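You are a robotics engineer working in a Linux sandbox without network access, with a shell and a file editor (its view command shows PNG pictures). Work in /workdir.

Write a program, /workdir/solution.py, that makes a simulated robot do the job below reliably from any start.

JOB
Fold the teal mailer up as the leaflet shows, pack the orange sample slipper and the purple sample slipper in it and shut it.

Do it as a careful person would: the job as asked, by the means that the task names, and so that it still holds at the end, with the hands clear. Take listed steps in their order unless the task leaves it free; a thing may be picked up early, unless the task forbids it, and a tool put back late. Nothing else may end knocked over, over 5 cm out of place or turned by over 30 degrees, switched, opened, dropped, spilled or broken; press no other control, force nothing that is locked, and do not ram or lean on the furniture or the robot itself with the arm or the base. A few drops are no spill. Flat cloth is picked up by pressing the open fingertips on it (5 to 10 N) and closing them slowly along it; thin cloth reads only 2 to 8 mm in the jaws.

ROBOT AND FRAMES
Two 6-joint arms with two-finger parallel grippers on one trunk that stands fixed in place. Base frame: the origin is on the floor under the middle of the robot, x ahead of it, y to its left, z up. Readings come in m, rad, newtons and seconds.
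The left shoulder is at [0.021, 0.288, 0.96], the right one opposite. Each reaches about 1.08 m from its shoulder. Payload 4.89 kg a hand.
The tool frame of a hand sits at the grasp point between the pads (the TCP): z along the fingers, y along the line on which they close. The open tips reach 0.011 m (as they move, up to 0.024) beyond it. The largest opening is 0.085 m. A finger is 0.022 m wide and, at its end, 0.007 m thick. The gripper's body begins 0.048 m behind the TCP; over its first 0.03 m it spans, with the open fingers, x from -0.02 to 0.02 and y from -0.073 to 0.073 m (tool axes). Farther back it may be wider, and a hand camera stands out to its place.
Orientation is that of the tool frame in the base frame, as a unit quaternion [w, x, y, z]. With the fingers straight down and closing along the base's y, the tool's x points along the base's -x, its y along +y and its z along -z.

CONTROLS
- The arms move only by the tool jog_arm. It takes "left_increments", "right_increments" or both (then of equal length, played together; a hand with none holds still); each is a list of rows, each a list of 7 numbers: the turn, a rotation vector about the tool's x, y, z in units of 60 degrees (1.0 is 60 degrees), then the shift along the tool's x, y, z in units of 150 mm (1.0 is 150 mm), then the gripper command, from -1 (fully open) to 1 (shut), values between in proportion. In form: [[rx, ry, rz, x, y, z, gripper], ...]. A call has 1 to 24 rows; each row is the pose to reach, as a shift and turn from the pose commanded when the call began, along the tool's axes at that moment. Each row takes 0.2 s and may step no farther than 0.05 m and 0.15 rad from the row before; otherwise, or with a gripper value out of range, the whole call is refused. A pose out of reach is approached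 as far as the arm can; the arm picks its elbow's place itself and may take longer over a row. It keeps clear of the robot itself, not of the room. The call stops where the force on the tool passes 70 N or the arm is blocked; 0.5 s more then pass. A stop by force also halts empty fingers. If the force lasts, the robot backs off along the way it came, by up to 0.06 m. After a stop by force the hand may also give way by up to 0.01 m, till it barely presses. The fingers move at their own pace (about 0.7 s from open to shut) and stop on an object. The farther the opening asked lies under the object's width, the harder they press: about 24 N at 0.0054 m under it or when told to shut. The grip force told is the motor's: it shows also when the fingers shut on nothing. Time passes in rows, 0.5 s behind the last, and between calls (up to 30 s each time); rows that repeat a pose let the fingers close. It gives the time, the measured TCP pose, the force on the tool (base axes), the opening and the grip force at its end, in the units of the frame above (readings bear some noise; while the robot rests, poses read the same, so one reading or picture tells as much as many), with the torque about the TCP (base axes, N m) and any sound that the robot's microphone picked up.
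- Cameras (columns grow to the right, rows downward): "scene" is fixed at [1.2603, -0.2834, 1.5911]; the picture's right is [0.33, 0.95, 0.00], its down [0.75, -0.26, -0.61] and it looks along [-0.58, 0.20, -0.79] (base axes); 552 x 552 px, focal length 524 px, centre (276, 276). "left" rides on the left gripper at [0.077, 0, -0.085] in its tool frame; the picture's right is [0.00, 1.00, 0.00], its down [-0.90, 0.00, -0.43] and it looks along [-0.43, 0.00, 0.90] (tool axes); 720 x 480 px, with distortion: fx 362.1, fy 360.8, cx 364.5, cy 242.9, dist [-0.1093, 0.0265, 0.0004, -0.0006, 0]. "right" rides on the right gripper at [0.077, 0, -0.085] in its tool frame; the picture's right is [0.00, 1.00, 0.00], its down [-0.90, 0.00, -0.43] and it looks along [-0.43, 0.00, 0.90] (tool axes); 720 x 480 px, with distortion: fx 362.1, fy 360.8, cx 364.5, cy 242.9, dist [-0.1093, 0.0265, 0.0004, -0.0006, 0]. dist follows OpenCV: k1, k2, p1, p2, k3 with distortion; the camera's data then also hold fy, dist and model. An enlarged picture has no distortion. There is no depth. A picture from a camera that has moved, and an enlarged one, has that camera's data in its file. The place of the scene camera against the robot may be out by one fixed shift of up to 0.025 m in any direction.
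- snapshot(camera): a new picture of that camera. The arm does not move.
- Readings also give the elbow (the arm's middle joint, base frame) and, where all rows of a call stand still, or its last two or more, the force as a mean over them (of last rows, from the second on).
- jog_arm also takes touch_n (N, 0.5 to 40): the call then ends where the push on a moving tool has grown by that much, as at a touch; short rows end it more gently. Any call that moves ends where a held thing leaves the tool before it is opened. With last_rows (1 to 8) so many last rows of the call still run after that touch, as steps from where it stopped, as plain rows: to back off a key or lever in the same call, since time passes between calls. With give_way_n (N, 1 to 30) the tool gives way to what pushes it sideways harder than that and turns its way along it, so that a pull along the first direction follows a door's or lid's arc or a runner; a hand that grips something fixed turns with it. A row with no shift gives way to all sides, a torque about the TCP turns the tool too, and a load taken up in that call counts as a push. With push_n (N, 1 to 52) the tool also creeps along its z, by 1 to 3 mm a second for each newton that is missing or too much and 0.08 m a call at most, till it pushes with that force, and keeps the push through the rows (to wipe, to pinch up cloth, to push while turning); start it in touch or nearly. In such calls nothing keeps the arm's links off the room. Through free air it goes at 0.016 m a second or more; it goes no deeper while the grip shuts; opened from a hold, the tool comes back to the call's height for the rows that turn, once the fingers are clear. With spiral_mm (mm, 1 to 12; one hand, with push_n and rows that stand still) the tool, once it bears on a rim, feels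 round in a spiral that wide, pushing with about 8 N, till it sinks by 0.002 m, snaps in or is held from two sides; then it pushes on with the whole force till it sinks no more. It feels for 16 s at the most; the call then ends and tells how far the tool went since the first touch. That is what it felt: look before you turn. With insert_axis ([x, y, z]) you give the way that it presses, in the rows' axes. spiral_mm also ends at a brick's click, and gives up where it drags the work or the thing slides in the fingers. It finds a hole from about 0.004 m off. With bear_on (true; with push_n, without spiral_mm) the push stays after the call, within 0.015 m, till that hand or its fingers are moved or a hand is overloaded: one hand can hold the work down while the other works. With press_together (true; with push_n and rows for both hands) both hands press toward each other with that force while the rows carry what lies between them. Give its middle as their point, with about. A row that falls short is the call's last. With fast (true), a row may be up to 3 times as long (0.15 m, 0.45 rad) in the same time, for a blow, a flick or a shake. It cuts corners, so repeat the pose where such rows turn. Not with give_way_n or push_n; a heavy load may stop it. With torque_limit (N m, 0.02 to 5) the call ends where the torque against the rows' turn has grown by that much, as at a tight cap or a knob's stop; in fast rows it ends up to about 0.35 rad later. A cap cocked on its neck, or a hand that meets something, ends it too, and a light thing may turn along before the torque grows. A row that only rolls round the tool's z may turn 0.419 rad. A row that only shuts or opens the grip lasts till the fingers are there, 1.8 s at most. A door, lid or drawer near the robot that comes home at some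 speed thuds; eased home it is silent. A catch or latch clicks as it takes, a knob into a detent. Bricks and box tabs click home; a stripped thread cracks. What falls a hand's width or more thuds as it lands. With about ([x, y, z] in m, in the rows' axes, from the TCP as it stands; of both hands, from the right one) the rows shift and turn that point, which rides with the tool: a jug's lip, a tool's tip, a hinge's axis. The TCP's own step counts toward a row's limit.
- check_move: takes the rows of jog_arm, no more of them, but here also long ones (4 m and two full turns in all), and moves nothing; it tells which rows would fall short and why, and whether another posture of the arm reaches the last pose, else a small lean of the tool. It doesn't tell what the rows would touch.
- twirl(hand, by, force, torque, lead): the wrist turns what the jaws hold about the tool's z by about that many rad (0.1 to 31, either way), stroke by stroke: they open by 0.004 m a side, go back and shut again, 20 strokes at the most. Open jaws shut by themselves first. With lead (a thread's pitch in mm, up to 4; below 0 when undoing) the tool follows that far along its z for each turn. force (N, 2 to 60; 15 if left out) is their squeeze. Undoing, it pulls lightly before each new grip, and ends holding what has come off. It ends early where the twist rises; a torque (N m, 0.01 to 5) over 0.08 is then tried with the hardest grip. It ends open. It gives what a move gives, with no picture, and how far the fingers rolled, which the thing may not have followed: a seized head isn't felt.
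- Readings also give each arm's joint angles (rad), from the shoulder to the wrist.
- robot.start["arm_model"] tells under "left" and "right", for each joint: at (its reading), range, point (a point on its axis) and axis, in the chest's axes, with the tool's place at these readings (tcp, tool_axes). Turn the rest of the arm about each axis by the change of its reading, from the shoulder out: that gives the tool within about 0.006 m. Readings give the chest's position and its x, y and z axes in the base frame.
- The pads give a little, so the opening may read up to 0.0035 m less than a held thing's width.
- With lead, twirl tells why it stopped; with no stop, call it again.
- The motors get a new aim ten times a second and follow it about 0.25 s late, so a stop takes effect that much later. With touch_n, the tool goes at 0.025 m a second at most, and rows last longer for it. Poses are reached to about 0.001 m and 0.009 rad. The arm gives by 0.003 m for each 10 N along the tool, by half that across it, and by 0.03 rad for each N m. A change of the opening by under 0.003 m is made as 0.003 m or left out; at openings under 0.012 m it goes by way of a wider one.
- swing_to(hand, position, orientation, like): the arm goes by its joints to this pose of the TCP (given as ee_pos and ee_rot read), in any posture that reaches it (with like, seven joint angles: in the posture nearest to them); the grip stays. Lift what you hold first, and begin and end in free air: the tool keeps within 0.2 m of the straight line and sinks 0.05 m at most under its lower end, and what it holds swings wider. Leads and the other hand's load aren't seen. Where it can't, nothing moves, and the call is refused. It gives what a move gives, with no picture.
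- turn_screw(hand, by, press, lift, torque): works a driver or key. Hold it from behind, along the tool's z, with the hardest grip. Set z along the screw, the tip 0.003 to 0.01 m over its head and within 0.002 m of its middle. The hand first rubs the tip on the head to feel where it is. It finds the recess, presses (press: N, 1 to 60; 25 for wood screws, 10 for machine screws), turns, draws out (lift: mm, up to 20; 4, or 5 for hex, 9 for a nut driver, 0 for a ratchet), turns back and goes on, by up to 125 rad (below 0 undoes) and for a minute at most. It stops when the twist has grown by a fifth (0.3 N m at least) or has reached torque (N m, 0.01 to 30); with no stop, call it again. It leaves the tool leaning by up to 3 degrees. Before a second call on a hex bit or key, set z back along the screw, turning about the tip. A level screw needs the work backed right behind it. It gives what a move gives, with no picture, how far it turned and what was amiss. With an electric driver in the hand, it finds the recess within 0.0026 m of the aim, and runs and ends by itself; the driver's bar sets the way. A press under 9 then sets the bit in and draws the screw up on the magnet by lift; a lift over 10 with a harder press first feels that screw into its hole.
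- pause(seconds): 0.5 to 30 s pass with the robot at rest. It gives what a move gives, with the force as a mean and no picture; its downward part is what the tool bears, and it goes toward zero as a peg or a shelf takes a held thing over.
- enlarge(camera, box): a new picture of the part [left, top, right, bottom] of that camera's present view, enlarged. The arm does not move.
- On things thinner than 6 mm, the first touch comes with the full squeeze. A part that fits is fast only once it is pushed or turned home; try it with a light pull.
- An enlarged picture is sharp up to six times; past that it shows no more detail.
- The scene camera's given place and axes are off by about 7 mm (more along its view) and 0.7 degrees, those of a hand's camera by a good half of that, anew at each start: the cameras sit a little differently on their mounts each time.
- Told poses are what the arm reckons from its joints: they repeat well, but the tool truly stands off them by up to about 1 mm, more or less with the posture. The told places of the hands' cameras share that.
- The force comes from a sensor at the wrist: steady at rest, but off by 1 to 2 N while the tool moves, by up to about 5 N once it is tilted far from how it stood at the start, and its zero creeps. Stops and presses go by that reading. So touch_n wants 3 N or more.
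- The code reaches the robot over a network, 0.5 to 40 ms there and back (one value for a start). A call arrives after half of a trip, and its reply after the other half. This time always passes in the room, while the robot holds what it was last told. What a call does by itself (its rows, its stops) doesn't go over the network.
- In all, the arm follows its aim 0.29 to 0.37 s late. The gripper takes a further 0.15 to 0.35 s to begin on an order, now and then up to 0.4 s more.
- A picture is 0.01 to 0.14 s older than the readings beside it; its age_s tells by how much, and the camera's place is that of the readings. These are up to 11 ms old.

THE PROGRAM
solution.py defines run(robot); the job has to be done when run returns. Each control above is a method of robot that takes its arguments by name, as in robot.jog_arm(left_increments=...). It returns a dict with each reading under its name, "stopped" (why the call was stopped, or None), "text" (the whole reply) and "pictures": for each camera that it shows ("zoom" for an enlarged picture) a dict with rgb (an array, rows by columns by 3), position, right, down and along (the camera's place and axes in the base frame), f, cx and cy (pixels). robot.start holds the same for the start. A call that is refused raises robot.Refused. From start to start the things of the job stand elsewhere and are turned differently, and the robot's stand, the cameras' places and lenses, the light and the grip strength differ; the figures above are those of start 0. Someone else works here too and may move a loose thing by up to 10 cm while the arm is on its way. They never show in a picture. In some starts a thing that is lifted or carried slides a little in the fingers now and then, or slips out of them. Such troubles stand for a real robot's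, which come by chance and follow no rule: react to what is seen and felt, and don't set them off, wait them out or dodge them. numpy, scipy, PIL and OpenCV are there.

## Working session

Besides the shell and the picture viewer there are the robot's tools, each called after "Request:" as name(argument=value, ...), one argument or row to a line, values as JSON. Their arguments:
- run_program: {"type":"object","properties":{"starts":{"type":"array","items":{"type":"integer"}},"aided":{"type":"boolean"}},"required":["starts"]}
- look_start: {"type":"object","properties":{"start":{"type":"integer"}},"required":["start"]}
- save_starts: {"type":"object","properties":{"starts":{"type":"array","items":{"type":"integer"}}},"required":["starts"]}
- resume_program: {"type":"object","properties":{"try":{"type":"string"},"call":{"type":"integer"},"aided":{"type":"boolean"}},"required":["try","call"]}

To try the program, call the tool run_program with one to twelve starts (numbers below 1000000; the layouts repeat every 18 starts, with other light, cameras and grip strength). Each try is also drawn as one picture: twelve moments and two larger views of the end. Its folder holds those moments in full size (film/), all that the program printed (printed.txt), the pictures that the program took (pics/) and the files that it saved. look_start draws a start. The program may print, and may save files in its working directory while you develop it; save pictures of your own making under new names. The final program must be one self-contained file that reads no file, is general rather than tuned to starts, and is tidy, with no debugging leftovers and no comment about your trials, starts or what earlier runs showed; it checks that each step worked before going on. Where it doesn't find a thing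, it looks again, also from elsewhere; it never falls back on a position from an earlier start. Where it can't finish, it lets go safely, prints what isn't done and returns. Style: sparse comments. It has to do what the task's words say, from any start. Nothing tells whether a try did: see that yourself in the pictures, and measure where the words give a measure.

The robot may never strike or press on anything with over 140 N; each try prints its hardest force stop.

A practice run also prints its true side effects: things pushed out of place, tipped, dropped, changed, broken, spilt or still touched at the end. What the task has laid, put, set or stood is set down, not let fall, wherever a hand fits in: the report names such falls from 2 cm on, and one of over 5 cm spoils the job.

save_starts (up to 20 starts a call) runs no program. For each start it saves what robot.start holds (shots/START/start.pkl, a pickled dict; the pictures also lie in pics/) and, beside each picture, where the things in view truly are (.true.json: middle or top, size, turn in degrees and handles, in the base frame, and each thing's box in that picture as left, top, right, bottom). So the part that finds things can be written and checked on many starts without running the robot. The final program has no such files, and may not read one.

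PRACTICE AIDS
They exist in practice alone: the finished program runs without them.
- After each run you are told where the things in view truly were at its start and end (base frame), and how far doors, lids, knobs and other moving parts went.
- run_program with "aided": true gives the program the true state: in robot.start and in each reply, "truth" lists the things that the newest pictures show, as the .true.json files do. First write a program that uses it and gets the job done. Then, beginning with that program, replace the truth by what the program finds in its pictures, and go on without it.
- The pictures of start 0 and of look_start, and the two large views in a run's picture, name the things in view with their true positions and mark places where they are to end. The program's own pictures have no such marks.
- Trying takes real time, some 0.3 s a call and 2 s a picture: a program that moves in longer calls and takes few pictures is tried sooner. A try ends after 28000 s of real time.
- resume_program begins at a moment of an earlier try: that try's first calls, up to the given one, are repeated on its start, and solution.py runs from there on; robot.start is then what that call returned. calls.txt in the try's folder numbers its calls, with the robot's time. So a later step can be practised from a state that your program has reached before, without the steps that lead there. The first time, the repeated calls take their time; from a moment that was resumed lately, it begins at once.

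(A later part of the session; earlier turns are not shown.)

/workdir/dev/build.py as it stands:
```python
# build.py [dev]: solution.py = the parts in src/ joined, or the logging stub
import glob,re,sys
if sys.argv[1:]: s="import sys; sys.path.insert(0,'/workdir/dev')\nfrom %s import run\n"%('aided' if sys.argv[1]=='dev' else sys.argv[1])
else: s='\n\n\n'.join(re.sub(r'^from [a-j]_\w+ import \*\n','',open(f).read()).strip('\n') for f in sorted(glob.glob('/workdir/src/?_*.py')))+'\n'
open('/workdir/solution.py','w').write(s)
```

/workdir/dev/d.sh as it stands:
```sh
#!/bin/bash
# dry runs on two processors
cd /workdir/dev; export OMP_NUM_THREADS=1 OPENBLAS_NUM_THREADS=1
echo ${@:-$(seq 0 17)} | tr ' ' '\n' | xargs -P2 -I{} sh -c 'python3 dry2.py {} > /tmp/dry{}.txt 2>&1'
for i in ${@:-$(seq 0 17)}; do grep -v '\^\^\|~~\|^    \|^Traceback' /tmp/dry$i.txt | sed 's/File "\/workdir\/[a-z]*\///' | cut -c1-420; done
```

```bash
cd /workdir; python3 dev/build.py; awk 'length>120' solution.py; python3 -m pyflakes solution.py 2>&1 | head; wc -l solution.py; cp solution.py dev/solution_071.py; rm -rf dev/src_071; cp -r src dev/src_071; dev/d.sh 2>&1 | cut -c1-230
```

```text
python3.13: No module named pyflakes
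2148 solution.py
0 (650,-100,-15) (650,-100,-15) ol(31,8)>321,97^20 Cr>471,-99,-100 or(31,22)>506,-89^20 pr(-20,20)>825,-211^20 pr(31,8)>441,-106^20 calls 293 pics 70 t 625 cpu 10 {}
1 (662,-501,-53) (512,-351,-53) or(31,8)>682,79^20 Cr>476,-206,-110 Cr>494,-189,-80 ol(-20,0)>735,-199^20 or(31,17)>523,-168^20 pr(31,8)>464,-182^20 calls 307 pics 76 t 667 cpu 26 {}
2 (733,81,28) (733,81,28) ol(31,8)>290,42^20 Cl>513,3,-90 ol(31,22)>545,19^20 pl(31,36)>808,159^20 pl(31,8)>484,-9^20 calls 294 pics 70 t 621 cpu 9 {}
3 (785,5,67) (695,-55,67) ol(31,17)>295,280^20 Cr>445,5,-90 ol(31,36)>477,21^20 pr(31,49)>805,130^20 pl(31,8)>416,-7^20 calls 295 pics 73 t 634 cpu 12 {}
4 (698,18,-5) (698,18,-5) ol(31,8)>321,4^20 Cl>498,2,-90 ol(31,22)>530,18^20 pl(31,9)>469,-10^20 calls 278 pics 64 t 586 cpu 6 {}
5 (745,20,-24) (745,20,-24) ol(31,8)>384,26^20 Cl>524,27,-90 ol(31,22)>556,43^20 pl(-42,40)>807,135^20 pl(31,8)>495,39^20 calls 292 pics 70 t 611 cpu 9 {}
6 (746,-161,-43) (716,-161,-43) ol(31,8)>628,317^20 Cr>524,12,-90 ol(31,22)>556,-4^20 pr(25,44)>824,-198^20 pr(31,8)>495,0^20 calls 299 pics 73 t 629 cpu 12 {}
7 (805,7,46) (745,-53,46) ol(31,8)>329,65^20 Cr>519,-70,-100 ol(31,22)>548,-91^20 pr(-20,30)>796,-122^20 pl(31,9)>493,-53^20 calls 300 pics 73 t 635 cpu 15 {}
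8 (709,-325,-44) (619,-295,-44) ol(31,8)>689,204^20 Cr>502,-53,-90 ol(31,8)>720,32^20 or(31,17)>534,-69^20 pr(31,8)>473,-41^20 calls 302 pics 73 t 648 cpu 44 {}
9 (831,201,61) (651,81,61) ol(31,9)>340,395^20 Cl>508,53,-90 ol(31,22)>540,69^20 pl(31,41)>854,332^20 pl(31,8)>479,65^20 calls 298 pics 73 t 641 cpu 10 {}
10 (674,-111,-89) (644,-111,-89) Cl>508,16,-90 ol(31,22)>540,-0^20 pr(31,13)>479,4^42 calls 274 pics 61 t 577 cpu 7 {'move_slipper<move_slipper r spare': -2}
11 (716,-53,5) (716,-53,5) ol(31,8)>376,216^20 Cr>477,-46,-100 ol(31,22)>511,-35^20 pl(31,9)>450,-29^20 calls 278 pics 64 t 594 cpu 6 {}
12 (749,92,41) (719,62,41) ol(31,8)>379,337^20 Cl>517,13,-90 ol(31,22)>549,29^20 pl(31,22)>488,25^20 calls 293 pics 67 t 627 cpu 9 {'reach<take l spare': -1}
13 (779,25,13) (779,25,13) ol(31,8)>355,4^20 Cr>500,10,-90 ol(31,22)>532,-6^20 pl(31,26)>827,203^20 pl(31,8)>471,22^20 calls 287 pics 70 t 598 cpu 8 {}
14 (732,121,14) (732,121,14) ol(-20,10)>333,343^20 Cl>493,89,-90 ol(31,22)>525,105^20 pl(31,17)>464,77^20 calls 280 pics 64 t 599 cpu 7 {}
15 (729,195,35) (699,135,35) ol(31,8)>362,386^20 Cl>486,104,-90 ol(31,22)>518,120^20 pl(-20,20)>853,323^20 pl(31,8)>457,92^20 calls 297 pics 73 t 634 cpu 9 {}
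16 (693,-48,56) (693,-48,56) ol(31,8)>303,155^20 Cr>508,-75,-100 or(31,22)>542,-65^20 pl(31,17)>477,-82^20 calls 283 pics 64 t 606 cpu 7 {}
17 (801,-6,41) (741,-6,41) ol(31,8)>387,298^20 Cr>477,-2,-90 ol(31,22)>509,14^20 pl(31,49)>777,-92^20 pr(31,8)>448,-14^20 calls 303 pics 73 t 655 cpu 11 {}
```

Request:
run_program(
  starts=[130,131,132,133,134,135,136,137,138,139,140,141],
)

```text
start 130: the program ran to its end; ended at 744 s after 426 calls; force stops 0; side effects: none; picture: runs/071_start130/film.png
truly, at the start (base frame, m): teal mailer middle [0.698, 0.018, 0.741], turned -5.0 degrees; orange sample slipper middle [0.366, -0.021, 0.761], turned -50.0 degrees; teal mailer inside top [0.698, 0.022, 0.743], turned -5.0 degrees; purple sample slipper middle [0.955, 0.184, 0.761], turned -9.0 degrees; teal mailer front wall middle [0.69, -0.082, 0.741], turned to 0.0 degrees (shut 90.0, open 0.0); mailer leaflet middle [0.656, 0.509, 0.873], turned 12.0 degrees; teal mailer right front ear middle [0.817, -0.091, 0.741], turned to -0.0 degrees (shut 90.0, open 0.0); teal mailer left front ear middle [0.562, -0.071, 0.741], turned to -0.0 degrees (shut 90.0, open 0.0); teal mailer left lid wing middle [0.6, 0.226, 0.741], turned to 0.0 degrees (shut 90.0, open 0.0); teal mailer tuck flap middle [0.721, 0.31, 0.741], turned to -0.0 degrees (shut 90.0, open 0.0); teal mailer right outer wall middle [0.831, 0.007, 0.741], turned to 0.0 degrees (shut 90.0, open 0.0); teal mailer lid middle [0.713, 0.215, 0.741], turned to -0.0 degrees (shut 90.0, open 0.0); teal mailer right wall top middle [0.867, 0.004, 0.741], turned to 0.0 degrees (shut 90.0, open 0.0); teal mailer left outer wall middle [0.565, 0.028, 0.741], turned to 0.0 degrees (shut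 90.0, open 0.0); teal mailer right inner wall middle [0.902, 0.001, 0.741], turned to 0.0 degrees (shut 90.0, open 0.0); teal mailer left wall top middle [0.529, 0.031, 0.741], turned to 0.0 degrees (shut 90.0, open 0.0)
truly, at the end (base frame, m): teal mailer middle [0.496, 0.009, 0.741], turned -89.0 degrees; teal mailer left wall top middle [0.495, 0.107, 0.807], turned to 85.8 degrees (shut 90.0, open 0.0); teal mailer right wall top middle [0.498, -0.089, 0.807], turned to 85.0 degrees (shut 90.0, open 0.0); teal mailer left lid wing middle [0.495, 0.098, 0.78], turned to 90.9 degrees (shut 90.0, open 0.0); teal mailer right lid wing middle [0.498, -0.08, 0.78], turned to 91.0 degrees (shut 90.0, open 0.0); teal mailer left outer wall middle [0.495, 0.11, 0.774], turned to 89.6 degrees (shut 90.0, open 0.0); teal mailer right outer wall middle [0.498, -0.092, 0.774], turned to 89.6 degrees (shut 90.0, open 0.0); teal mailer right inner wall middle [0.498, -0.085, 0.775], turned to 94.4 degrees (shut 90.0, open 0.0); teal mailer left inner wall middle [0.495, 0.103, 0.775], turned to 93.5 degrees (shut 90.0, open 0.0); teal mailer lid middle [0.497, 0.009, 0.804], turned to 91.0 degrees (shut 90.0, open 0.0); teal mailer front wall middle [0.429, 0.008, 0.774], turned to 89.3 degrees (shut 90.0, open 0.0); teal mailer tuck flap middle [0.432, 0.008, 0.773], turned to 88.6 degrees (shut 90.0, open 0.0); teal mailer back wall middle [0.563, 0.01, 0.774], turned to 91.0 degrees (shut 90.0, open 0.0)
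truly, parts that move: teal mailer front wall turns from 90 (shut) to 0 (open) degrees: 0 at the start, 0 to 162.1 on the way, 89.3 at the end; teal mailer right front ear turns from 90 (shut) to 0 (open) degrees: -0 at the start, -78.9 to 169.7 on the way, 89.6 at the end; teal mailer left front ear turns from 90 (shut) to 0 (open) degrees: -0 at the start, -78.9 to 168.9 on the way, 89.6 at the end; teal mailer left lid wing turns from 90 (shut) to 0 (open) degrees: 0 at the start, 0 to 172 on the way, 90.9 at the end; teal mailer tuck flap turns from 90 (shut) to 0 (open) degrees: -0 at the start, -0 to 108.1 on the way, 88.6 at the end; teal mailer right outer wall turns from 90 (shut) to 0 (open) degrees: 0 at the start, 0 to 90.4 on the way, 89.6 at the end; teal mailer lid turns from 90 (shut) to 0 (open) degrees: -0 at the start, -9.8 to 91.1 on the way, 91 at the end; teal mailer right wall top turns from 90 (shut) to 0 (open) degrees: 0 at the start, -0.1 to 99.4 on the way, 85 at the end
The mailer is folded, packed and shut.

start 131: the program ran to its end; ended at 758 s after 451 calls; force stops 0; side effects: none; picture: runs/071_start131/film.png
truly, at the start (base frame, m): teal mailer middle [0.745, 0.02, 0.741], turned -24.0 degrees; orange sample slipper middle [0.413, 0.004, 0.761], turned -38.0 degrees; teal mailer inside top [0.747, 0.023, 0.743], turned -24.0 degrees; purple sample slipper middle [1.035, 0.071, 0.761], turned -174.0 degrees; teal mailer left back ear middle [0.667, 0.161, 0.741], turned to 0.0 degrees (shut 90.0, open 0.0); teal mailer left lid wing middle [0.721, 0.249, 0.741], turned to 0.0 degrees (shut 90.0, open 0.0); teal mailer left inner wall middle [0.557, 0.102, 0.741], turned to 0.0 degrees (shut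 90.0, open 0.0); teal mailer left wall top middle [0.59, 0.088, 0.741], turned to 0.0 degrees (shut 90.0, open 0.0); teal mailer left outer wall middle [0.623, 0.073, 0.741], turned to 0.0 degrees (shut 90.0, open 0.0); teal mailer front wall middle [0.705, -0.072, 0.741], turned to 0.0 degrees (shut 90.0, open 0.0); teal mailer left front ear middle [0.588, -0.02, 0.741], turned to -0.0 degrees (shut 90.0, open 0.0); teal mailer back wall middle [0.785, 0.112, 0.741], turned to -0.0 degrees (shut 90.0, open 0.0); teal mailer lid middle [0.824, 0.202, 0.741], turned to -0.0 degrees (shut 90.0, open 0.0); mailer leaflet middle [0.748, 0.515, 0.873], turned 0.0 degrees; teal mailer right front ear middle [0.823, -0.122, 0.741], turned to -0.0 degrees (shut 90.0, open 0.0); teal mailer tuck flap middle [0.862, 0.289, 0.741], turned to -0.0 degrees (shut 90.0, open 0.0)
truly, at the end (base frame, m): teal mailer middle [0.502, 0.014, 0.741], turned -88.0 degrees; teal mailer right wall top middle [0.505, -0.083, 0.807], turned to 87.5 degrees (shut 90.0, open 0.0); teal mailer left wall top middle [0.5, 0.112, 0.807], turned to 87.8 degrees (shut 90.0, open 0.0); teal mailer right lid wing middle [0.505, -0.075, 0.78], turned to 90.5 degrees (shut 90.0, open 0.0); teal mailer left lid wing middle [0.5, 0.103, 0.78], turned to 90.8 degrees (shut 90.0, open 0.0); teal mailer right outer wall middle [0.505, -0.087, 0.774], turned to 89.6 degrees (shut 90.0, open 0.0); teal mailer right inner wall middle [0.505, -0.08, 0.775], turned to 91.9 degrees (shut 90.0, open 0.0); teal mailer left outer wall middle [0.5, 0.115, 0.774], turned to 89.6 degrees (shut 90.0, open 0.0); teal mailer left inner wall middle [0.5, 0.108, 0.775], turned to 91.6 degrees (shut 90.0, open 0.0); teal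 mailer lid middle [0.503, 0.014, 0.804], turned to 91.2 degrees (shut 90.0, open 0.0); teal mailer right back ear middle [0.542, -0.082, 0.772], turned to 89.6 degrees (shut 90.0, open 0.0); teal mailer front wall middle [0.435, 0.012, 0.774], turned to 89.3 degrees (shut 90.0, open 0.0); teal mailer tuck flap middle [0.438, 0.013, 0.773], turned to 88.4 degrees (shut 90.0, open 0.0); teal mailer back wall middle [0.569, 0.016, 0.774], turned to 90.8 degrees (shut 90.0, open 0.0)
truly, parts that move: teal mailer left back ear turns from 90 (shut) to 0 (open) degrees: 0 at the start, -69.5 to 167.9 on the way, 89.6 at the end; teal mailer left lid wing turns from 90 (shut) to 0 (open) degrees: 0 at the start, 0 to 172 on the way, 90.8 at the end; teal mailer left inner wall turns from 90 (shut) to 0 (open) degrees: 0 at the start, 0 to 109.5 on the way, 91.6 at the end; teal mailer left wall top turns from 90 (shut) to 0 (open) degrees: 0 at the start, 0 to 98.8 on the way, 87.8 at the end; teal mailer left outer wall turns from 90 (shut) to 0 (open) degrees: 0 at the start, -0.1 to 90.4 on the way, 89.6 at the end; teal mailer front wall turns from 90 (shut) to 0 (open) degrees: 0 at the start, 0 to 162.1 on the way, 89.3 at the end; teal mailer left front ear turns from 90 (shut) to 0 (open) degrees: -0 at the start, -78.9 to 168.4 on the way, 89.6 at the end; teal mailer back wall turns from 90 (shut) to 0 (open) degrees: -0 at the start, -0 to 161.2 on the way, 90.8 at the end
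folding the front wall: the slipper has been moved
The mailer is folded, packed and shut.

start 132: the program ran to its end; ended at 826 s after 488 calls; force stops 0; side effects: none; picture: runs/071_start132/film.png
truly, at the start (base frame, m): teal mailer middle [0.746, -0.161, 0.741], turned -43.0 degrees; orange sample slipper middle [0.459, 0.104, 0.761], turned -86.0 degrees; teal mailer inside top [0.749, -0.158, 0.743], turned -43.0 degrees; purple sample slipper middle [1.091, -0.156, 0.761], turned 99.0 degrees; teal mailer left inner wall middle [0.596, -0.022, 0.741], turned to 0.0 degrees (shut 90.0, open 0.0); teal mailer front wall middle [0.679, -0.234, 0.741], turned to 0.0 degrees (shut 90.0, open 0.0); teal mailer left wall top middle [0.622, -0.046, 0.741], turned to 0.0 degrees (shut 90.0, open 0.0); teal mailer left back ear middle [0.719, -0.001, 0.741], turned to 0.0 degrees (shut 90.0, open 0.0); teal mailer left front ear middle [0.585, -0.147, 0.741], turned to -0.0 degrees (shut 90.0, open 0.0); teal mailer left outer wall middle [0.648, -0.07, 0.741], turned to 0.0 degrees (shut 90.0, open 0.0); teal mailer right front ear middle [0.774, -0.32, 0.741], turned to -0.0 degrees (shut 90.0, open 0.0); teal mailer left lid wing middle [0.798, 0.064, 0.741], turned to 0.0 degrees (shut 90.0, open 0.0); teal mailer right outer wall middle [0.845, -0.251, 0.741], turned to 0.0 degrees (shut 90.0, open 0.0); teal mailer right wall top middle [0.871, -0.275, 0.741], turned to 0.0 degrees (shut 90.0, open 0.0); teal mailer back wall middle [0.814, -0.087, 0.741], turned to -0.0 degrees (shut 90.0, open 0.0)
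truly, at the end (base frame, m): teal mailer middle [0.525, 0.015, 0.741], turned -90.0 degrees; teal mailer right wall top middle [0.524, -0.083, 0.807], turned to 87.4 degrees (shut 90.0, open 0.0); teal mailer left wall top middle [0.525, 0.113, 0.807], turned to 87.0 degrees (shut 90.0, open 0.0); teal mailer right lid wing middle [0.524, -0.074, 0.78], turned to 90.4 degrees (shut 90.0, open 0.0); teal mailer left lid wing middle [0.525, 0.104, 0.78], turned to 90.8 degrees (shut 90.0, open 0.0); teal mailer right outer wall middle [0.524, -0.086, 0.774], turned to 89.6 degrees (shut 90.0, open 0.0); teal mailer right inner wall middle [0.524, -0.079, 0.775], turned to 91.9 degrees (shut 90.0, open 0.0); teal mailer left outer wall middle [0.525, 0.116, 0.774], turned to 89.6 degrees (shut 90.0, open 0.0); teal mailer left inner wall middle [0.525, 0.109, 0.775], turned to 92.4 degrees (shut 90.0, open 0.0); teal mailer lid middle [0.525, 0.015, 0.804], turned to 91.0 degrees (shut 90.0, open 0.0); teal mailer front wall middle [0.457, 0.015, 0.774], turned to 89.3 degrees (shut 90.0, open 0.0); teal mailer tuck flap middle [0.46, 0.015, 0.773], turned to 88.6 degrees (shut 90.0, open 0.0); teal mailer back wall middle [0.592, 0.015, 0.774], turned to 91.0 degrees (shut 90.0, open 0.0)
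truly, parts that move: teal mailer left inner wall turns from 90 (shut) to 0 (open) degrees: 0 at the start, 0 to 109.5 on the way, 92.4 at the end; teal mailer front wall turns from 90 (shut) to 0 (open) degrees: 0 at the start, 0 to 162.1 on the way, 89.3 at the end; teal mailer left wall top turns from 90 (shut) to 0 (open) degrees: 0 at the start, 0 to 98.5 on the way, 87 at the end; teal mailer left back ear turns from 90 (shut) to 0 (open) degrees: 0 at the start, -62.6 to 167.1 on the way, 89.6 at the end; teal mailer left front ear turns from 90 (shut) to 0 (open) degrees: -0 at the start, -78.9 to 169.3 on the way, 89.6 at the end; teal mailer left outer wall turns from 90 (shut) to 0 (open) degrees: 0 at the start, -0.1 to 90.4 on the way, 89.6 at the end; teal mailer right front ear turns from 90 (shut) to 0 (open) degrees: -0 at the start, -78.9 to 168.4 on the way, 89.6 at the end; teal mailer left lid wing turns from 90 (shut) to 0 (open) degrees: 0 at the start, 0 to 172 on the way, 90.8 at the end
packing the slippers: a move was stopped (stopped in row 2 (left hand): the held thing left the tool; the commanded pose is now the measured one)
packing the slippers: a move was stopped (stopped in row 2 (left hand): the held thing left the tool; the commanded pose is now the measured one)
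The mailer is folded, packed and shut.

start 133: the program ran to its end; ended at 830 s after 464 calls; force stops 0; side effects: none; picture: runs/071_start133/film.png
truly, at the start (base frame, m): teal mailer middle [0.805, 0.007, 0.741], turned 46.0 degrees; orange sample slipper middle [0.405, 0.052, 0.761], turned -176.0 degrees; teal mailer inside top [0.802, 0.01, 0.743], turned 46.0 degrees; purple sample slipper middle [1.013, -0.065, 0.761], turned -48.0 degrees; teal mailer left inner wall middle [0.664, -0.141, 0.741], turned to 0.0 degrees (shut 90.0, open 0.0); teal mailer left wall top middle [0.688, -0.115, 0.741], turned to 0.0 degrees (shut 90.0, open 0.0); teal mailer left front ear middle [0.788, -0.153, 0.741], turned to -0.0 degrees (shut 90.0, open 0.0); teal mailer left outer wall middle [0.713, -0.089, 0.741], turned to 0.0 degrees (shut 90.0, open 0.0); teal mailer tuck flap middle [0.593, 0.21, 0.741], turned to -0.0 degrees (shut 90.0, open 0.0); teal mailer left lid wing middle [0.582, 0.063, 0.741], turned to 0.0 degrees (shut 90.0, open 0.0); teal mailer lid middle [0.662, 0.144, 0.741], turned to 0.0 degrees (shut 90.0, open 0.0); teal mailer left back ear middle [0.646, -0.017, 0.741], turned to 0.0 degrees (shut 90.0, open 0.0); mailer leaflet middle [0.68, 0.409, 0.873], turned -8.0 degrees; teal mailer front wall middle [0.877, -0.062, 0.741], turned to 0.0 degrees (shut 90.0, open 0.0); teal mailer right lid wing middle [0.739, 0.228, 0.741], turned to 0.0 degrees (shut 90.0, open 0.0); teal mailer back wall middle [0.733, 0.076, 0.741], turned to -0.0 degrees (shut 90.0, open 0.0)
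truly, at the end (base frame, m): teal mailer middle [0.47, -0.07, 0.741], turned -98.0 degrees; teal mailer right wall top middle [0.458, -0.167, 0.807], turned to 88.4 degrees (shut 90.0, open 0.0); teal mailer left wall top middle [0.483, 0.027, 0.807], turned to 85.5 degrees (shut 90.0, open 0.0); teal mailer right lid wing middle [0.459, -0.159, 0.78], turned to 89.5 degrees (shut 90.0, open 0.0); teal mailer left lid wing middle [0.482, 0.019, 0.78], turned to 89.1 degrees (shut 90.0, open 0.0); teal mailer right outer wall middle [0.457, -0.17, 0.774], turned to 89.6 degrees (shut 90.0, open 0.0); teal mailer left outer wall middle [0.484, 0.03, 0.774], turned to 89.6 degrees (shut 90.0, open 0.0); teal mailer left inner wall middle [0.483, 0.023, 0.775], turned to 93.8 degrees (shut 90.0, open 0.0); teal mailer right inner wall middle [0.458, -0.163, 0.775], turned to 90.9 degrees (shut 90.0, open 0.0); teal mailer lid middle [0.471, -0.07, 0.804], turned to 91.2 degrees (shut 90.0, open 0.0); teal mailer right back ear middle [0.494, -0.172, 0.772], turned to 89.6 degrees (shut 90.0, open 0.0); teal mailer front wall middle [0.403, -0.061, 0.774], turned to 89.3 degrees (shut 90.0, open 0.0); teal mailer tuck flap middle [0.406, -0.062, 0.773], turned to 88.4 degrees (shut 90.0, open 0.0); teal mailer back wall middle [0.537, -0.079, 0.774], turned to 90.8 degrees (shut 90.0, open 0.0)
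truly, parts that move: teal mailer left inner wall turns from 90 (shut) to 0 (open) degrees: 0 at the start, 0 to 107.1 on the way, 93.8 at the end; teal mailer left wall top turns from 90 (shut) to 0 (open) degrees: 0 at the start, 0 to 99.5 on the way, 85.5 at the end; teal mailer left front ear turns from 90 (shut) to 0 (open) degrees: -0 at the start, -78.9 to 167.6 on the way, 89.6 at the end; teal mailer left outer wall turns from 90 (shut) to 0 (open) degrees: 0 at the start, 0 to 90.4 on the way, 89.6 at the end; teal mailer tuck flap turns from 90 (shut) to 0 (open) degrees: -0 at the start, -0 to 107.8 on the way, 88.4 at the end; teal mailer left lid wing turns from 90 (shut) to 0 (open) degrees: 0 at the start, 0 to 172 on the way, 89.1 at the end; teal mailer lid turns from 90 (shut) to 0 (open) degrees: 0 at the start, -12.4 to 91.2 on the way, 91.2 at the end; teal mailer left back ear turns from 90 (shut) to 0 (open) degrees: 0 at the start, -74.4 to 168.3 on the way, 89.6 at the end
The mailer is folded, packed and shut.

start 134: the program ran to its end; ended at 901 s after 487 calls; force stops 0; side effects: none; picture: runs/071_start134/film.png
truly, at the start (base frame, m): teal mailer middle [0.709, -0.325, 0.741], turned -44.0 degrees; orange sample slipper middle [0.427, -0.06, 0.761], turned 153.0 degrees; teal mailer inside top [0.711, -0.322, 0.743], turned -44.0 degrees; purple sample slipper middle [0.908, -0.557, 0.761], turned -43.0 degrees; teal mailer left inner wall middle [0.561, -0.184, 0.741], turned to 0.0 degrees (shut 90.0, open 0.0); teal mailer left back ear middle [0.684, -0.165, 0.741], turned to 0.0 degrees (shut 90.0, open 0.0); teal mailer left wall top middle [0.586, -0.208, 0.741], turned to 0.0 degrees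 (shut 90.0, open 0.0); teal mailer left lid wing middle [0.764, -0.102, 0.741], turned to 0.0 degrees (shut 90.0, open 0.0); teal mailer front wall middle [0.64, -0.397, 0.741], turned to 0.0 degrees (shut 90.0, open 0.0); teal mailer left outer wall middle [0.612, -0.233, 0.741], turned to 0.0 degrees (shut 90.0, open 0.0); teal mailer left front ear middle [0.548, -0.308, 0.741], turned to -0.0 degrees (shut 90.0, open 0.0); teal mailer right front ear middle [0.733, -0.485, 0.741], turned to -0.0 degrees (shut 90.0, open 0.0)
truly, at the end (base frame, m): teal mailer middle [0.484, -0.048, 0.741], turned -90.0 degrees; teal mailer left wall top middle [0.484, 0.05, 0.807], turned to 86.2 degrees (shut 90.0, open 0.0); teal mailer right wall top middle [0.484, -0.146, 0.807], turned to 86.5 degrees (shut 90.0, open 0.0); teal mailer left front ear middle [0.447, 0.05, 0.773], turned to 89.6 degrees (shut 90.0, open 0.0); teal mailer left lid wing middle [0.484, 0.041, 0.78], turned to 91.0 degrees (shut 90.0, open 0.0); teal mailer right lid wing middle [0.483, -0.137, 0.78], turned to 90.7 degrees (shut 90.0, open 0.0); teal mailer left outer wall middle [0.484, 0.053, 0.774], turned to 89.6 degrees (shut 90.0, open 0.0); teal mailer left inner wall middle [0.484, 0.046, 0.775], turned to 93.1 degrees (shut 90.0, open 0.0); teal mailer right outer wall middle [0.484, -0.149, 0.774], turned to 89.6 degrees (shut 90.0, open 0.0); teal mailer right inner wall middle [0.484, -0.142, 0.775], turned to 92.9 degrees (shut 90.0, open 0.0); teal mailer lid middle [0.484, -0.048, 0.804], turned to 91.0 degrees (shut 90.0, open 0.0); teal mailer front wall middle [0.416, -0.048, 0.774], turned to 89.3 degrees (shut 90.0, open 0.0); teal mailer tuck flap middle [0.419, -0.048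, 0.773], turned to 88.6 degrees (shut 90.0, open 0.0); teal mailer back wall middle [0.551, -0.048, 0.774], turned to 91.0 degrees (shut 90.0, open 0.0)
truly, parts that move: teal mailer left inner wall turns from 90 (shut) to 0 (open) degrees: 0 at the start, 0 to 109.4 on the way, 93.1 at the end; teal mailer left back ear turns from 90 (shut) to 0 (open) degrees: 0 at the start, -64.6 to 170.5 on the way, 89.6 at the end; teal mailer left wall top turns from 90 (shut) to 0 (open) degrees: 0 at the start, 0 to 99.4 on the way, 86.2 at the end; teal mailer left lid wing turns from 90 (shut) to 0 (open) degrees: 0 at the start, 0 to 172 on the way, 91 at the end; teal mailer front wall turns from 90 (shut) to 0 (open) degrees: 0 at the start, 0 to 162.2 on the way, 89.3 at the end; teal mailer left outer wall turns from 90 (shut) to 0 (open) degrees: 0 at the start, 0 to 90.4 on the way, 89.6 at the end; teal mailer left front ear turns from 90 (shut) to 0 (open) degrees: -0 at the start, -78.9 to 165.8 on the way, 89.6 at the end; teal mailer right front ear turns from 90 (shut) to 0 (open) degrees: -0 at the start, -78.9 to 167.2 on the way, 89.6 at the end
folding the front wall: a move was stopped (stopped in row 14 (left hand): the held thing left the tool; the commanded pose is now the measured one)
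packing the slippers: the slipper has been moved
The mailer is folded, packed and shut.

start 135: the program ran to its end; ended at 895 s after 517 calls; force stops 0; side effects: none; picture: runs/071_start135/film.png
truly, at the start (base frame, m): teal mailer middle [0.831, 0.201, 0.741], turned 61.0 degrees; orange sample slipper middle [0.461, 0.15, 0.761], turned -39.0 degrees; teal mailer inside top [0.828, 0.203, 0.743], turned 61.0 degrees; purple sample slipper middle [1.103, 0.227, 0.761], turned -4.0 degrees; teal mailer tuck flap middle [0.576, 0.345, 0.741], turned to -0.0 degrees (shut 90.0, open 0.0); teal mailer right lid wing middle [0.713, 0.399, 0.741], turned to 0.0 degrees (shut 90.0, open 0.0); mailer leaflet middle [0.779, 0.593, 0.873], turned 0.0 degrees; teal mailer lid middle [0.658, 0.299, 0.741], turned to 0.0 degrees (shut 90.0, open 0.0); teal mailer right back ear middle [0.808, 0.361, 0.741], turned to 0.0 degrees (shut 90.0, open 0.0); teal mailer left lid wing middle [0.601, 0.2, 0.741], turned to 0.0 degrees (shut 90.0, open 0.0); teal mailer left inner wall middle [0.731, 0.023, 0.741], turned to 0.0 degrees (shut 90.0, open 0.0); teal mailer back wall middle [0.744, 0.251, 0.741], turned to -0.0 degrees (shut 90.0, open 0.0); teal mailer left wall top middle [0.748, 0.054, 0.741], turned to 0.0 degrees (shut 90.0, open 0.0); teal mailer left outer wall middle [0.766, 0.085, 0.741], turned to 0.0 degrees (shut 90.0, open 0.0); teal mailer left front ear middle [0.854, 0.042, 0.741], turned to -0.0 degrees (shut 90.0, open 0.0); teal mailer left back ear middle [0.682, 0.138, 0.741], turned to 0.0 degrees (shut 90.0, open 0.0)
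truly, at the end (base frame, m): teal mailer middle [0.5, 0.063, 0.741], turned -90.0 degrees; teal mailer right wall top middle [0.5, -0.035, 0.807], turned to 86.7 degrees (shut 90.0, open 0.0); teal mailer left wall top middle [0.501, 0.16, 0.807], turned to 87.8 degrees (shut 90.0, open 0.0); teal mailer right lid wing middle [0.499, -0.027, 0.78], turned to 90.1 degrees (shut 90.0, open 0.0); teal mailer right outer wall middle [0.5, -0.038, 0.774], turned to 89.6 degrees (shut 90.0, open 0.0); teal mailer left lid wing middle [0.501, 0.153, 0.78], turned to 89.1 degrees (shut 90.0, open 0.0); teal mailer right inner wall middle [0.5, -0.031, 0.775], turned to 92.6 degrees (shut 90.0, open 0.0); teal mailer left outer wall middle [0.501, 0.164, 0.774], turned to 89.6 degrees (shut 90.0, open 0.0); teal mailer left inner wall middle [0.501, 0.157, 0.775], turned to 91.6 degrees (shut 90.0, open 0.0); teal mailer lid middle [0.501, 0.063, 0.804], turned to 91.1 degrees (shut 90.0, open 0.0); teal mailer right back ear middle [0.536, -0.035, 0.772], turned to 89.6 degrees (shut 90.0, open 0.0); teal mailer front wall middle [0.432, 0.063, 0.774], turned to 89.3 degrees (shut 90.0, open 0.0); teal mailer tuck flap middle [0.435, 0.063, 0.773], turned to 88.5 degrees (shut 90.0, open 0.0); teal mailer back wall middle [0.567, 0.062, 0.774], turned to 91.0 degrees (shut 90.0, open 0.0)
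truly, parts that move: teal mailer tuck flap turns from 90 (shut) to 0 (open) degrees: -0 at the start, -0 to 108.7 on the way, 88.5 at the end; teal mailer right lid wing turns from 90 (shut) to 0 (open) degrees: 0 at the start, 0 to 171.6 on the way, 90.1 at the end; teal mailer lid turns from 90 (shut) to 0 (open) degrees: 0 at the start, -10.7 to 91.1 on the way, 91.1 at the end; teal mailer right back ear turns from 90 (shut) to 0 (open) degrees: 0 at the start, -68.2 to 164.1 on the way, 89.6 at the end; teal mailer left lid wing turns from 90 (shut) to 0 (open) degrees: 0 at the start, 0 to 169.8 on the way, 89.1 at the end; teal mailer left inner wall turns from 90 (shut) to 0 (open) degrees: 0 at the start, 0 to 110.7 on the way, 91.6 at the end; teal mailer back wall turns from 90 (shut) to 0 (open) degrees: -0 at the start, -0 to 161.1 on the way, 91 at the end; teal mailer left wall top turns from 90 (shut) to 0 (open) degrees: 0 at the start, 0 to 99.3 on the way, 87.8 at the end
The mailer is folded, packed and shut.

start 136: the program ran to its end; ended at 868 s after 460 calls; force stops 0; side effects: none; picture: runs/071_start136/film.png
truly, at the start (base frame, m): teal mailer middle [0.674, -0.112, 0.741], turned -89.0 degrees; orange sample slipper middle [0.34, 0.062, 0.761], turned 6.0 degrees; teal mailer inside top [0.678, -0.112, 0.743], turned -89.0 degrees; purple sample slipper middle [0.9, -0.351, 0.761], turned -177.0 degrees; teal mailer right inner wall middle [0.679, -0.316, 0.741], turned to 0.0 degrees (shut 90.0, open 0.0); teal mailer right wall top middle [0.678, -0.281, 0.741], turned to 0.0 degrees (shut 90.0, open 0.0); teal mailer right front ear middle [0.578, -0.242, 0.741], turned to -0.0 degrees (shut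 90.0, open 0.0); teal mailer left inner wall middle [0.67, 0.093, 0.741], turned to 0.0 degrees (shut 90.0, open 0.0); teal mailer right outer wall middle [0.677, -0.245, 0.741], turned to 0.0 degrees (shut 90.0, open 0.0); teal mailer left wall top middle [0.671, 0.058, 0.741], turned to 0.0 degrees (shut 90.0, open 0.0); teal mailer left front ear middle [0.573, 0.014, 0.741], turned to -0.0 degrees (shut 90.0, open 0.0); teal mailer left outer wall middle [0.672, 0.022, 0.741], turned to 0.0 degrees (shut 90.0, open 0.0); teal mailer right back ear middle [0.776, -0.238, 0.741], turned to 0.0 degrees (shut 90.0, open 0.0); teal mailer left back ear middle [0.77, 0.018, 0.741], turned to 0.0 degrees (shut 90.0, open 0.0); teal mailer front wall middle [0.575, -0.114, 0.741], turned to 0.0 degrees (shut 90.0, open 0.0); mailer leaflet middle [0.949, 0.211, 0.873], turned -33.0 degrees
truly, at the end (base frame, m): teal mailer middle [0.504, 0.018, 0.741], turned -89.0 degrees; teal mailer right wall top middle [0.506, -0.079, 0.807], turned to 86.0 degrees (shut 90.0, open 0.0); teal mailer left wall top middle [0.502, 0.116, 0.807], turned to 84.9 degrees (shut 90.0, open 0.0); teal mailer right lid wing middle [0.506, -0.071, 0.78], turned to 91.1 degrees (shut 90.0, open 0.0); teal mailer left lid wing middle [0.502, 0.107, 0.78], turned to 91.1 degrees (shut 90.0, open 0.0); teal mailer right outer wall middle [0.507, -0.083, 0.774], turned to 89.6 degrees (shut 90.0, open 0.0); teal mailer left outer wall middle [0.502, 0.119, 0.774], turned to 89.6 degrees (shut 90.0, open 0.0); teal mailer right inner wall middle [0.506, -0.076, 0.775], turned to 93.4 degrees (shut 90.0, open 0.0); teal mailer left inner wall middle [0.502, 0.112, 0.775], turned to 94.5 degrees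 (shut 90.0, open 0.0); teal mailer lid middle [0.505, 0.018, 0.804], turned to 91.2 degrees (shut 90.0, open 0.0); teal mailer front wall middle [0.436, 0.017, 0.774], turned to 89.3 degrees (shut 90.0, open 0.0); teal mailer tuck flap middle [0.44, 0.017, 0.773], turned to 88.4 degrees (shut 90.0, open 0.0); teal mailer back wall middle [0.571, 0.02, 0.774], turned to 90.8 degrees (shut 90.0, open 0.0)
truly, parts that move: teal mailer right inner wall turns from 90 (shut) to 0 (open) degrees: 0 at the start, 0 to 109 on the way, 93.4 at the end; teal mailer right wall top turns from 90 (shut) to 0 (open) degrees: 0 at the start, 0 to 99 on the way, 86 at the end; teal mailer right front ear turns from 90 (shut) to 0 (open) degrees: -0 at the start, -78.9 to 170 on the way, 89.6 at the end; teal mailer left inner wall turns from 90 (shut) to 0 (open) degrees: 0 at the start, 0 to 110.9 on the way, 94.5 at the end; teal mailer right outer wall turns from 90 (shut) to 0 (open) degrees: 0 at the start, 0 to 90.4 on the way, 89.6 at the end; teal mailer left wall top turns from 90 (shut) to 0 (open) degrees: 0 at the start, 0 to 99.5 on the way, 84.9 at the end; teal mailer left front ear turns from 90 (shut) to 0 (open) degrees: -0 at the start, -78.9 to 167.8 on the way, 89.6 at the end; teal mailer left outer wall turns from 90 (shut) to 0 (open) degrees: 0 at the start, -0.1 to 90.4 on the way, 89.6 at the end
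The mailer is folded, packed and shut.

start 137: the program ran to its end; ended at 738 s after 419 calls; force stops 0; side effects: none; picture: runs/071_start137/film.png
truly, at the start (base frame, m): teal mailer middle [0.716, -0.053, 0.741], turned 5.0 degrees; orange sample slipper middle [0.396, 0.114, 0.761], turned -58.0 degrees; teal mailer inside top [0.716, -0.05, 0.743], turned 5.0 degrees; purple sample slipper middle [0.952, 0.162, 0.761], turned -20.0 degrees; mailer leaflet middle [0.709, 0.435, 0.873], turned 4.0 degrees; teal mailer left front ear middle [0.598, -0.163, 0.741], turned to -0.0 degrees (shut 90.0, open 0.0); teal mailer left inner wall middle [0.513, -0.071, 0.741], turned to 0.0 degrees (shut 90.0, open 0.0); teal mailer left wall top middle [0.548, -0.068, 0.741], turned to 0.0 degrees (shut 90.0, open 0.0); teal mailer tuck flap middle [0.691, 0.239, 0.741], turned to -0.0 degrees (shut 90.0, open 0.0); teal mailer left outer wall middle [0.583, -0.065, 0.741], turned to 0.0 degrees (shut 90.0, open 0.0); teal mailer left lid wing middle [0.585, 0.136, 0.741], turned to 0.0 degrees (shut 90.0, open 0.0); teal mailer lid middle [0.699, 0.144, 0.741], turned to -0.0 degrees (shut 90.0, open 0.0); teal mailer front wall middle [0.725, -0.153, 0.741], turned to 0.0 degrees (shut 90.0, open 0.0); teal mailer left back ear middle [0.58, 0.034, 0.741], turned to 0.0 degrees (shut 90.0, open 0.0); teal mailer right lid wing middle [0.812, 0.156, 0.741], turned to 0.0 degrees (shut 90.0, open 0.0); teal mailer back wall middle [0.708, 0.046, 0.741], turned to -0.0 degrees (shut 90.0, open 0.0)
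truly, at the end (base frame, m): teal mailer middle [0.491, -0.038, 0.741], turned -98.0 degrees; teal mailer right wall top middle [0.477, -0.135, 0.807], turned to 85.8 degrees (shut 90.0, open 0.0); teal mailer left wall top middle [0.505, 0.058, 0.807], turned to 83.3 degrees (shut 90.0, open 0.0); teal mailer right lid wing middle [0.478, -0.127, 0.78], turned to 89.1 degrees (shut 90.0, open 0.0); teal mailer right outer wall middle [0.477, -0.138, 0.774], turned to 89.6 degrees (shut 90.0, open 0.0); teal mailer left lid wing middle [0.504, 0.05, 0.78], turned to 90.8 degrees (shut 90.0, open 0.0); teal mailer right inner wall middle [0.478, -0.131, 0.775], turned to 93.6 degrees (shut 90.0, open 0.0); teal mailer left outer wall middle [0.506, 0.062, 0.774], turned to 89.6 degrees (shut 90.0, open 0.0); teal mailer left inner wall middle [0.505, 0.055, 0.775], turned to 96.0 degrees (shut 90.0, open 0.0); teal mailer lid middle [0.492, -0.038, 0.804], turned to 91.1 degrees (shut 90.0, open 0.0); teal mailer front wall middle [0.424, -0.029, 0.774], turned to 89.3 degrees (shut 90.0, open 0.0); teal mailer tuck flap middle [0.427, -0.029, 0.773], turned to 88.5 degrees (shut 90.0, open 0.0); teal mailer back wall middle [0.558, -0.048, 0.774], turned to 90.9 degrees (shut 90.0, open 0.0)
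truly, parts that move: teal mailer left front ear turns from 90 (shut) to 0 (open) degrees: -0 at the start, -78.9 to 168.4 on the way, 89.6 at the end; teal mailer left inner wall turns from 90 (shut) to 0 (open) degrees: 0 at the start, 0 to 110.6 on the way, 96 at the end; teal mailer left wall top turns from 90 (shut) to 0 (open) degrees: 0 at the start, 0 to 99.1 on the way, 83.3 at the end; teal mailer tuck flap turns from 90 (shut) to 0 (open) degrees: -0 at the start, -0 to 107.4 on the way, 88.5 at the end; teal mailer left outer wall turns from 90 (shut) to 0 (open) degrees: 0 at the start, 0 to 90.4 on the way, 89.6 at the end; teal mailer left lid wing turns from 90 (shut) to 0 (open) degrees: 0 at the start, 0 to 172 on the way, 90.8 at the end; teal mailer lid turns from 90 (shut) to 0 (open) degrees: -0 at the start, -11.4 to 91.1 on the way, 91.1 at the end; teal mailer front wall turns from 90 (shut) to 0 (open) degrees: 0 at the start, 0 to 162.1 on the way, 89.3 at the end
The mailer is folded, packed and shut.

start 138: the program ran to its end; ended at 818 s after 467 calls; force stops 1, the hardest at 70 N; side effects: none; picture: runs/071_start138/film.png
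truly, at the start (base frame, m): teal mailer middle [0.749, 0.092, 0.741], turned 41.0 degrees; orange sample slipper middle [0.415, -0.026, 0.761], turned 172.0 degrees; teal mailer inside top [0.747, 0.096, 0.743], turned 41.0 degrees; purple sample slipper middle [0.982, 0.007, 0.761], turned 149.0 degrees; teal mailer right lid wing middle [0.705, 0.318, 0.741], turned to 0.0 degrees (shut 90.0, open 0.0); mailer leaflet middle [0.707, 0.479, 0.873], turned -6.0 degrees; teal mailer lid middle [0.62, 0.243, 0.741], turned to 0.0 degrees (shut 90.0, open 0.0); teal mailer right back ear middle [0.782, 0.251, 0.741], turned to 0.0 degrees (shut 90.0, open 0.0); teal mailer back wall middle [0.684, 0.168, 0.741], turned to -0.0 degrees (shut 90.0, open 0.0); teal mailer tuck flap middle [0.558, 0.315, 0.741], turned to -0.0 degrees (shut 90.0, open 0.0); teal mailer right outer wall middle [0.851, 0.179, 0.741], turned to 0.0 degrees (shut 90.0, open 0.0); teal mailer left lid wing middle [0.533, 0.17, 0.741], turned to 0.0 degrees (shut 90.0, open 0.0); teal mailer right wall top middle [0.878, 0.203, 0.741], turned to 0.0 degrees (shut 90.0, open 0.0); teal mailer left inner wall middle [0.594, -0.041, 0.741], turned to 0.0 degrees (shut 90.0, open 0.0); teal mailer left back ear middle [0.588, 0.084, 0.741], turned to 0.0 degrees (shut 90.0, open 0.0); teal mailer right inner wall middle [0.905, 0.226, 0.741], turned to 0.0 degrees (shut 90.0, open 0.0)
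truly, at the end (base frame, m): teal mailer middle [0.516, 0.009, 0.741], turned -88.0 degrees; teal mailer left wall top middle [0.513, 0.107, 0.807], turned to 85.1 degrees (shut 90.0, open 0.0); teal mailer right wall top middle [0.519, -0.088, 0.807], turned to 86.5 degrees (shut 90.0, open 0.0); teal mailer left lid wing middle [0.513, 0.099, 0.78], turned to 90.8 degrees (shut 90.0, open 0.0); teal mailer right lid wing middle [0.518, -0.08, 0.78], turned to 89.7 degrees (shut 90.0, open 0.0); teal mailer left outer wall middle [0.513, 0.11, 0.774], turned to 89.6 degrees (shut 90.0, open 0.0); teal mailer left inner wall middle [0.513, 0.103, 0.775], turned to 94.3 degrees (shut 90.0, open 0.0); teal mailer right outer wall middle [0.519, -0.092, 0.774], turned to 89.6 degrees (shut 90.0, open 0.0); teal mailer right inner wall middle [0.519, -0.084, 0.775], turned to 92.9 degrees (shut 90.0, open 0.0); teal mailer lid middle [0.517, 0.009, 0.804], turned to 91.1 degrees (shut 90.0, open 0.0); teal mailer front wall middle [0.448, 0.008, 0.774], turned to 89.3 degrees (shut 90.0, open 0.0); teal mailer tuck flap middle [0.451, 0.008, 0.773], turned to 88.5 degrees (shut 90.0, open 0.0); teal mailer back wall middle [0.583, 0.011, 0.774], turned to 90.9 degrees (shut 90.0, open 0.0)
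truly, parts that move: teal mailer right lid wing turns from 90 (shut) to 0 (open) degrees: 0 at the start, 0 to 170.8 on the way, 89.7 at the end; teal mailer lid turns from 90 (shut) to 0 (open) degrees: 0 at the start, -11.6 to 91.1 on the way, 91.1 at the end; teal mailer right back ear turns from 90 (shut) to 0 (open) degrees: 0 at the start, -72.1 to 163.7 on the way, 89.6 at the end; teal mailer back wall turns from 90 (shut) to 0 (open) degrees: -0 at the start, -0 to 161.7 on the way, 90.9 at the end; teal mailer tuck flap turns from 90 (shut) to 0 (open) degrees: -0 at the start, -0 to 109.9 on the way, 88.5 at the end; teal mailer right outer wall turns from 90 (shut) to 0 (open) degrees: 0 at the start, 0 to 90.4 on the way, 89.6 at the end; teal mailer left lid wing turns from 90 (shut) to 0 (open) degrees: 0 at the start, 0 to 172 on the way, 90.8 at the end; teal mailer right wall top turns from 90 (shut) to 0 (open) degrees: 0 at the start, -0.3 to 98.6 on the way, 86.5 at the end
packing the slippers: a move was stopped (stopped in row 2 (left hand): the force on the tool passed its limit at 70 N (the readings are from after the stop); the commanded pose is now the measured one)
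The mailer is folded, packed and shut.

start 139: the program ran to its end; ended at 788 s after 454 calls; force stops 0; side effects: none; picture: runs/071_start139/film.png
truly, at the start (base frame, m): teal mailer middle [0.779, 0.025, 0.741], turned 13.0 degrees; orange sample slipper middle [0.4, -0.007, 0.761], turned -103.0 degrees; teal mailer inside top [0.778, 0.029, 0.743], turned 13.0 degrees; purple sample slipper middle [1.064, 0.186, 0.761], turned 26.0 degrees; mailer leaflet middle [0.713, 0.484, 0.873], turned -1.0 degrees; teal mailer tuck flap middle [0.715, 0.311, 0.741], turned to -0.0 degrees (shut 90.0, open 0.0); teal mailer left front ear middle [0.676, -0.099, 0.741], turned to -0.0 degrees (shut 90.0, open 0.0); teal mailer lid middle [0.736, 0.219, 0.741], turned to -0.0 degrees (shut 90.0, open 0.0); teal mailer left lid wing middle [0.624, 0.195, 0.741], turned to 0.0 degrees (shut 90.0, open 0.0); teal mailer left inner wall middle [0.58, -0.02, 0.741], turned to 0.0 degrees (shut 90.0, open 0.0); teal mailer left wall top middle [0.614, -0.012, 0.741], turned to 0.0 degrees (shut 90.0, open 0.0); teal mailer right lid wing middle [0.847, 0.246, 0.741], turned to 0.0 degrees (shut 90.0, open 0.0); teal mailer left outer wall middle [0.649, -0.004, 0.741], turned to 0.0 degrees (shut 90.0, open 0.0); teal mailer back wall middle [0.757, 0.123, 0.741], turned to -0.0 degrees (shut 90.0, open 0.0); teal mailer front wall middle [0.801, -0.072, 0.741], turned to 0.0 degrees (shut 90.0, open 0.0); teal mailer left back ear middle [0.633, 0.094, 0.741], turned to 0.0 degrees (shut 90.0, open 0.0)
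truly, at the end (base frame, m): teal mailer middle [0.495, -0.001, 0.741], turned -89.0 degrees; teal mailer left wall top middle [0.494, 0.097, 0.807], turned to 87.7 degrees (shut 90.0, open 0.0); teal mailer right wall top middle [0.496, -0.099, 0.807], turned to 85.7 degrees (shut 90.0, open 0.0); teal mailer left lid wing middle [0.494, 0.088, 0.78], turned to 90.9 degrees (shut 90.0, open 0.0); teal mailer right lid wing middle [0.496, -0.09, 0.78], turned to 91.0 degrees (shut 90.0, open 0.0); teal mailer left outer wall middle [0.494, 0.1, 0.774], turned to 89.6 degrees (shut 90.0, open 0.0); teal mailer right outer wall middle [0.496, -0.102, 0.774], turned to 89.6 degrees (shut 90.0, open 0.0); teal mailer left inner wall middle [0.494, 0.093, 0.775], turned to 91.6 degrees (shut 90.0, open 0.0); teal mailer right inner wall middle [0.496, -0.095, 0.775], turned to 93.6 degrees (shut 90.0, open 0.0); teal mailer lid middle [0.496, -0.001, 0.804], turned to 91.1 degrees (shut 90.0, open 0.0); teal mailer right back ear middle [0.533, -0.098, 0.772], turned to 89.6 degrees (shut 90.0, open 0.0); teal mailer front wall middle [0.427, -0.002, 0.774], turned to 89.3 degrees (shut 90.0, open 0.0); teal mailer tuck flap middle [0.43, -0.002, 0.773], turned to 88.5 degrees (shut 90.0, open 0.0); teal mailer back wall middle [0.562, 0.0, 0.774], turned to 90.9 degrees (shut 90.0, open 0.0)
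truly, parts that move: teal mailer tuck flap turns from 90 (shut) to 0 (open) degrees: -0 at the start, -0 to 109.5 on the way, 88.5 at the end; teal mailer left front ear turns from 90 (shut) to 0 (open) degrees: -0 at the start, -78.9 to 170.5 on the way, 89.6 at the end; teal mailer lid turns from 90 (shut) to 0 (open) degrees: -0 at the start, -11.2 to 91.1 on the way, 91.1 at the end; teal mailer left lid wing turns from 90 (shut) to 0 (open) degrees: 0 at the start, 0 to 172 on the way, 90.9 at the end; teal mailer left inner wall turns from 90 (shut) to 0 (open) degrees: 0 at the start, 0 to 111.3 on the way, 91.6 at the end; teal mailer left wall top turns from 90 (shut) to 0 (open) degrees: 0 at the start, 0 to 99.5 on the way, 87.7 at the end; teal mailer right lid wing turns from 90 (shut) to 0 (open) degrees: 0 at the start, 0 to 172 on the way, 91 at the end; teal mailer left outer wall turns from 90 (shut) to 0 (open) degrees: 0 at the start, 0 to 90.4 on the way, 89.6 at the end
The mailer is folded, packed and shut.

start 140: the program ran to its end; ended at 753 s after 443 calls; force stops 0; side effects: none; picture: runs/071_start140/film.png
truly, at the start (base frame, m): teal mailer middle [0.732, 0.121, 0.741], turned 14.0 degrees; orange sample slipper middle [0.388, 0.255, 0.761], turned 83.0 degrees; teal mailer inside top [0.731, 0.125, 0.743], turned 14.0 degrees; purple sample slipper middle [1.028, 0.281, 0.761], turned -6.0 degrees; teal mailer left lid wing middle [0.574, 0.287, 0.741], turned to 0.0 degrees (shut 90.0, open 0.0); teal mailer tuck flap middle [0.662, 0.405, 0.741], turned to -0.0 degrees (shut 90.0, open 0.0); teal mailer lid middle [0.685, 0.313, 0.741], turned to -0.0 degrees (shut 90.0, open 0.0); teal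 mailer left front ear middle [0.632, -0.006, 0.741], turned to -0.0 degrees (shut 90.0, open 0.0); mailer leaflet middle [0.715, 0.627, 0.873], turned 3.0 degrees; teal mailer left back ear middle [0.585, 0.186, 0.741], turned to 0.0 degrees (shut 90.0, open 0.0); teal mailer left inner wall middle [0.534, 0.071, 0.741], turned to 0.0 degrees (shut 90.0, open 0.0); teal mailer left wall top middle [0.568, 0.08, 0.741], turned to 0.0 degrees (shut 90.0, open 0.0); teal mailer left outer wall middle [0.603, 0.089, 0.741], turned to 0.0 degrees (shut 90.0, open 0.0); teal mailer back wall middle [0.708, 0.218, 0.741], turned to -0.0 degrees (shut 90.0, open 0.0); teal mailer right lid wing middle [0.795, 0.342, 0.741], turned to 0.0 degrees (shut 90.0, open 0.0); teal mailer front wall middle [0.756, 0.024, 0.741], turned to 0.0 degrees (shut 90.0, open 0.0)
truly, at the end (base frame, m): teal mailer middle [0.476, 0.092, 0.741], turned -89.0 degrees; teal mailer right wall top middle [0.478, -0.006, 0.807], turned to 83.7 degrees (shut 90.0, open 0.0); teal mailer left wall top middle [0.474, 0.19, 0.807], turned to 88.5 degrees (shut 90.0, open 0.0); teal mailer right lid wing middle [0.477, 0.002, 0.78], turned to 89.4 degrees (shut 90.0, open 0.0); teal mailer left lid wing middle [0.474, 0.181, 0.78], turned to 90.5 degrees (shut 90.0, open 0.0); teal mailer right outer wall middle [0.478, -0.009, 0.774], turned to 89.6 degrees (shut 90.0, open 0.0); teal mailer right inner wall middle [0.478, -0.002, 0.775], turned to 95.6 degrees (shut 90.0, open 0.0); teal mailer left outer wall middle [0.474, 0.193, 0.774], turned to 89.6 degrees (shut 90.0, open 0.0); teal mailer left inner wall middle [0.474, 0.186, 0.775], turned to 90.9 degrees (shut 90.0, open 0.0); teal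 mailer lid middle [0.476, 0.092, 0.804], turned to 91.1 degrees (shut 90.0, open 0.0); teal mailer front wall middle [0.408, 0.091, 0.774], turned to 89.3 degrees (shut 90.0, open 0.0); teal mailer tuck flap middle [0.411, 0.091, 0.773], turned to 88.5 degrees (shut 90.0, open 0.0); teal mailer back wall middle [0.543, 0.093, 0.774], turned to 90.9 degrees (shut 90.0, open 0.0)
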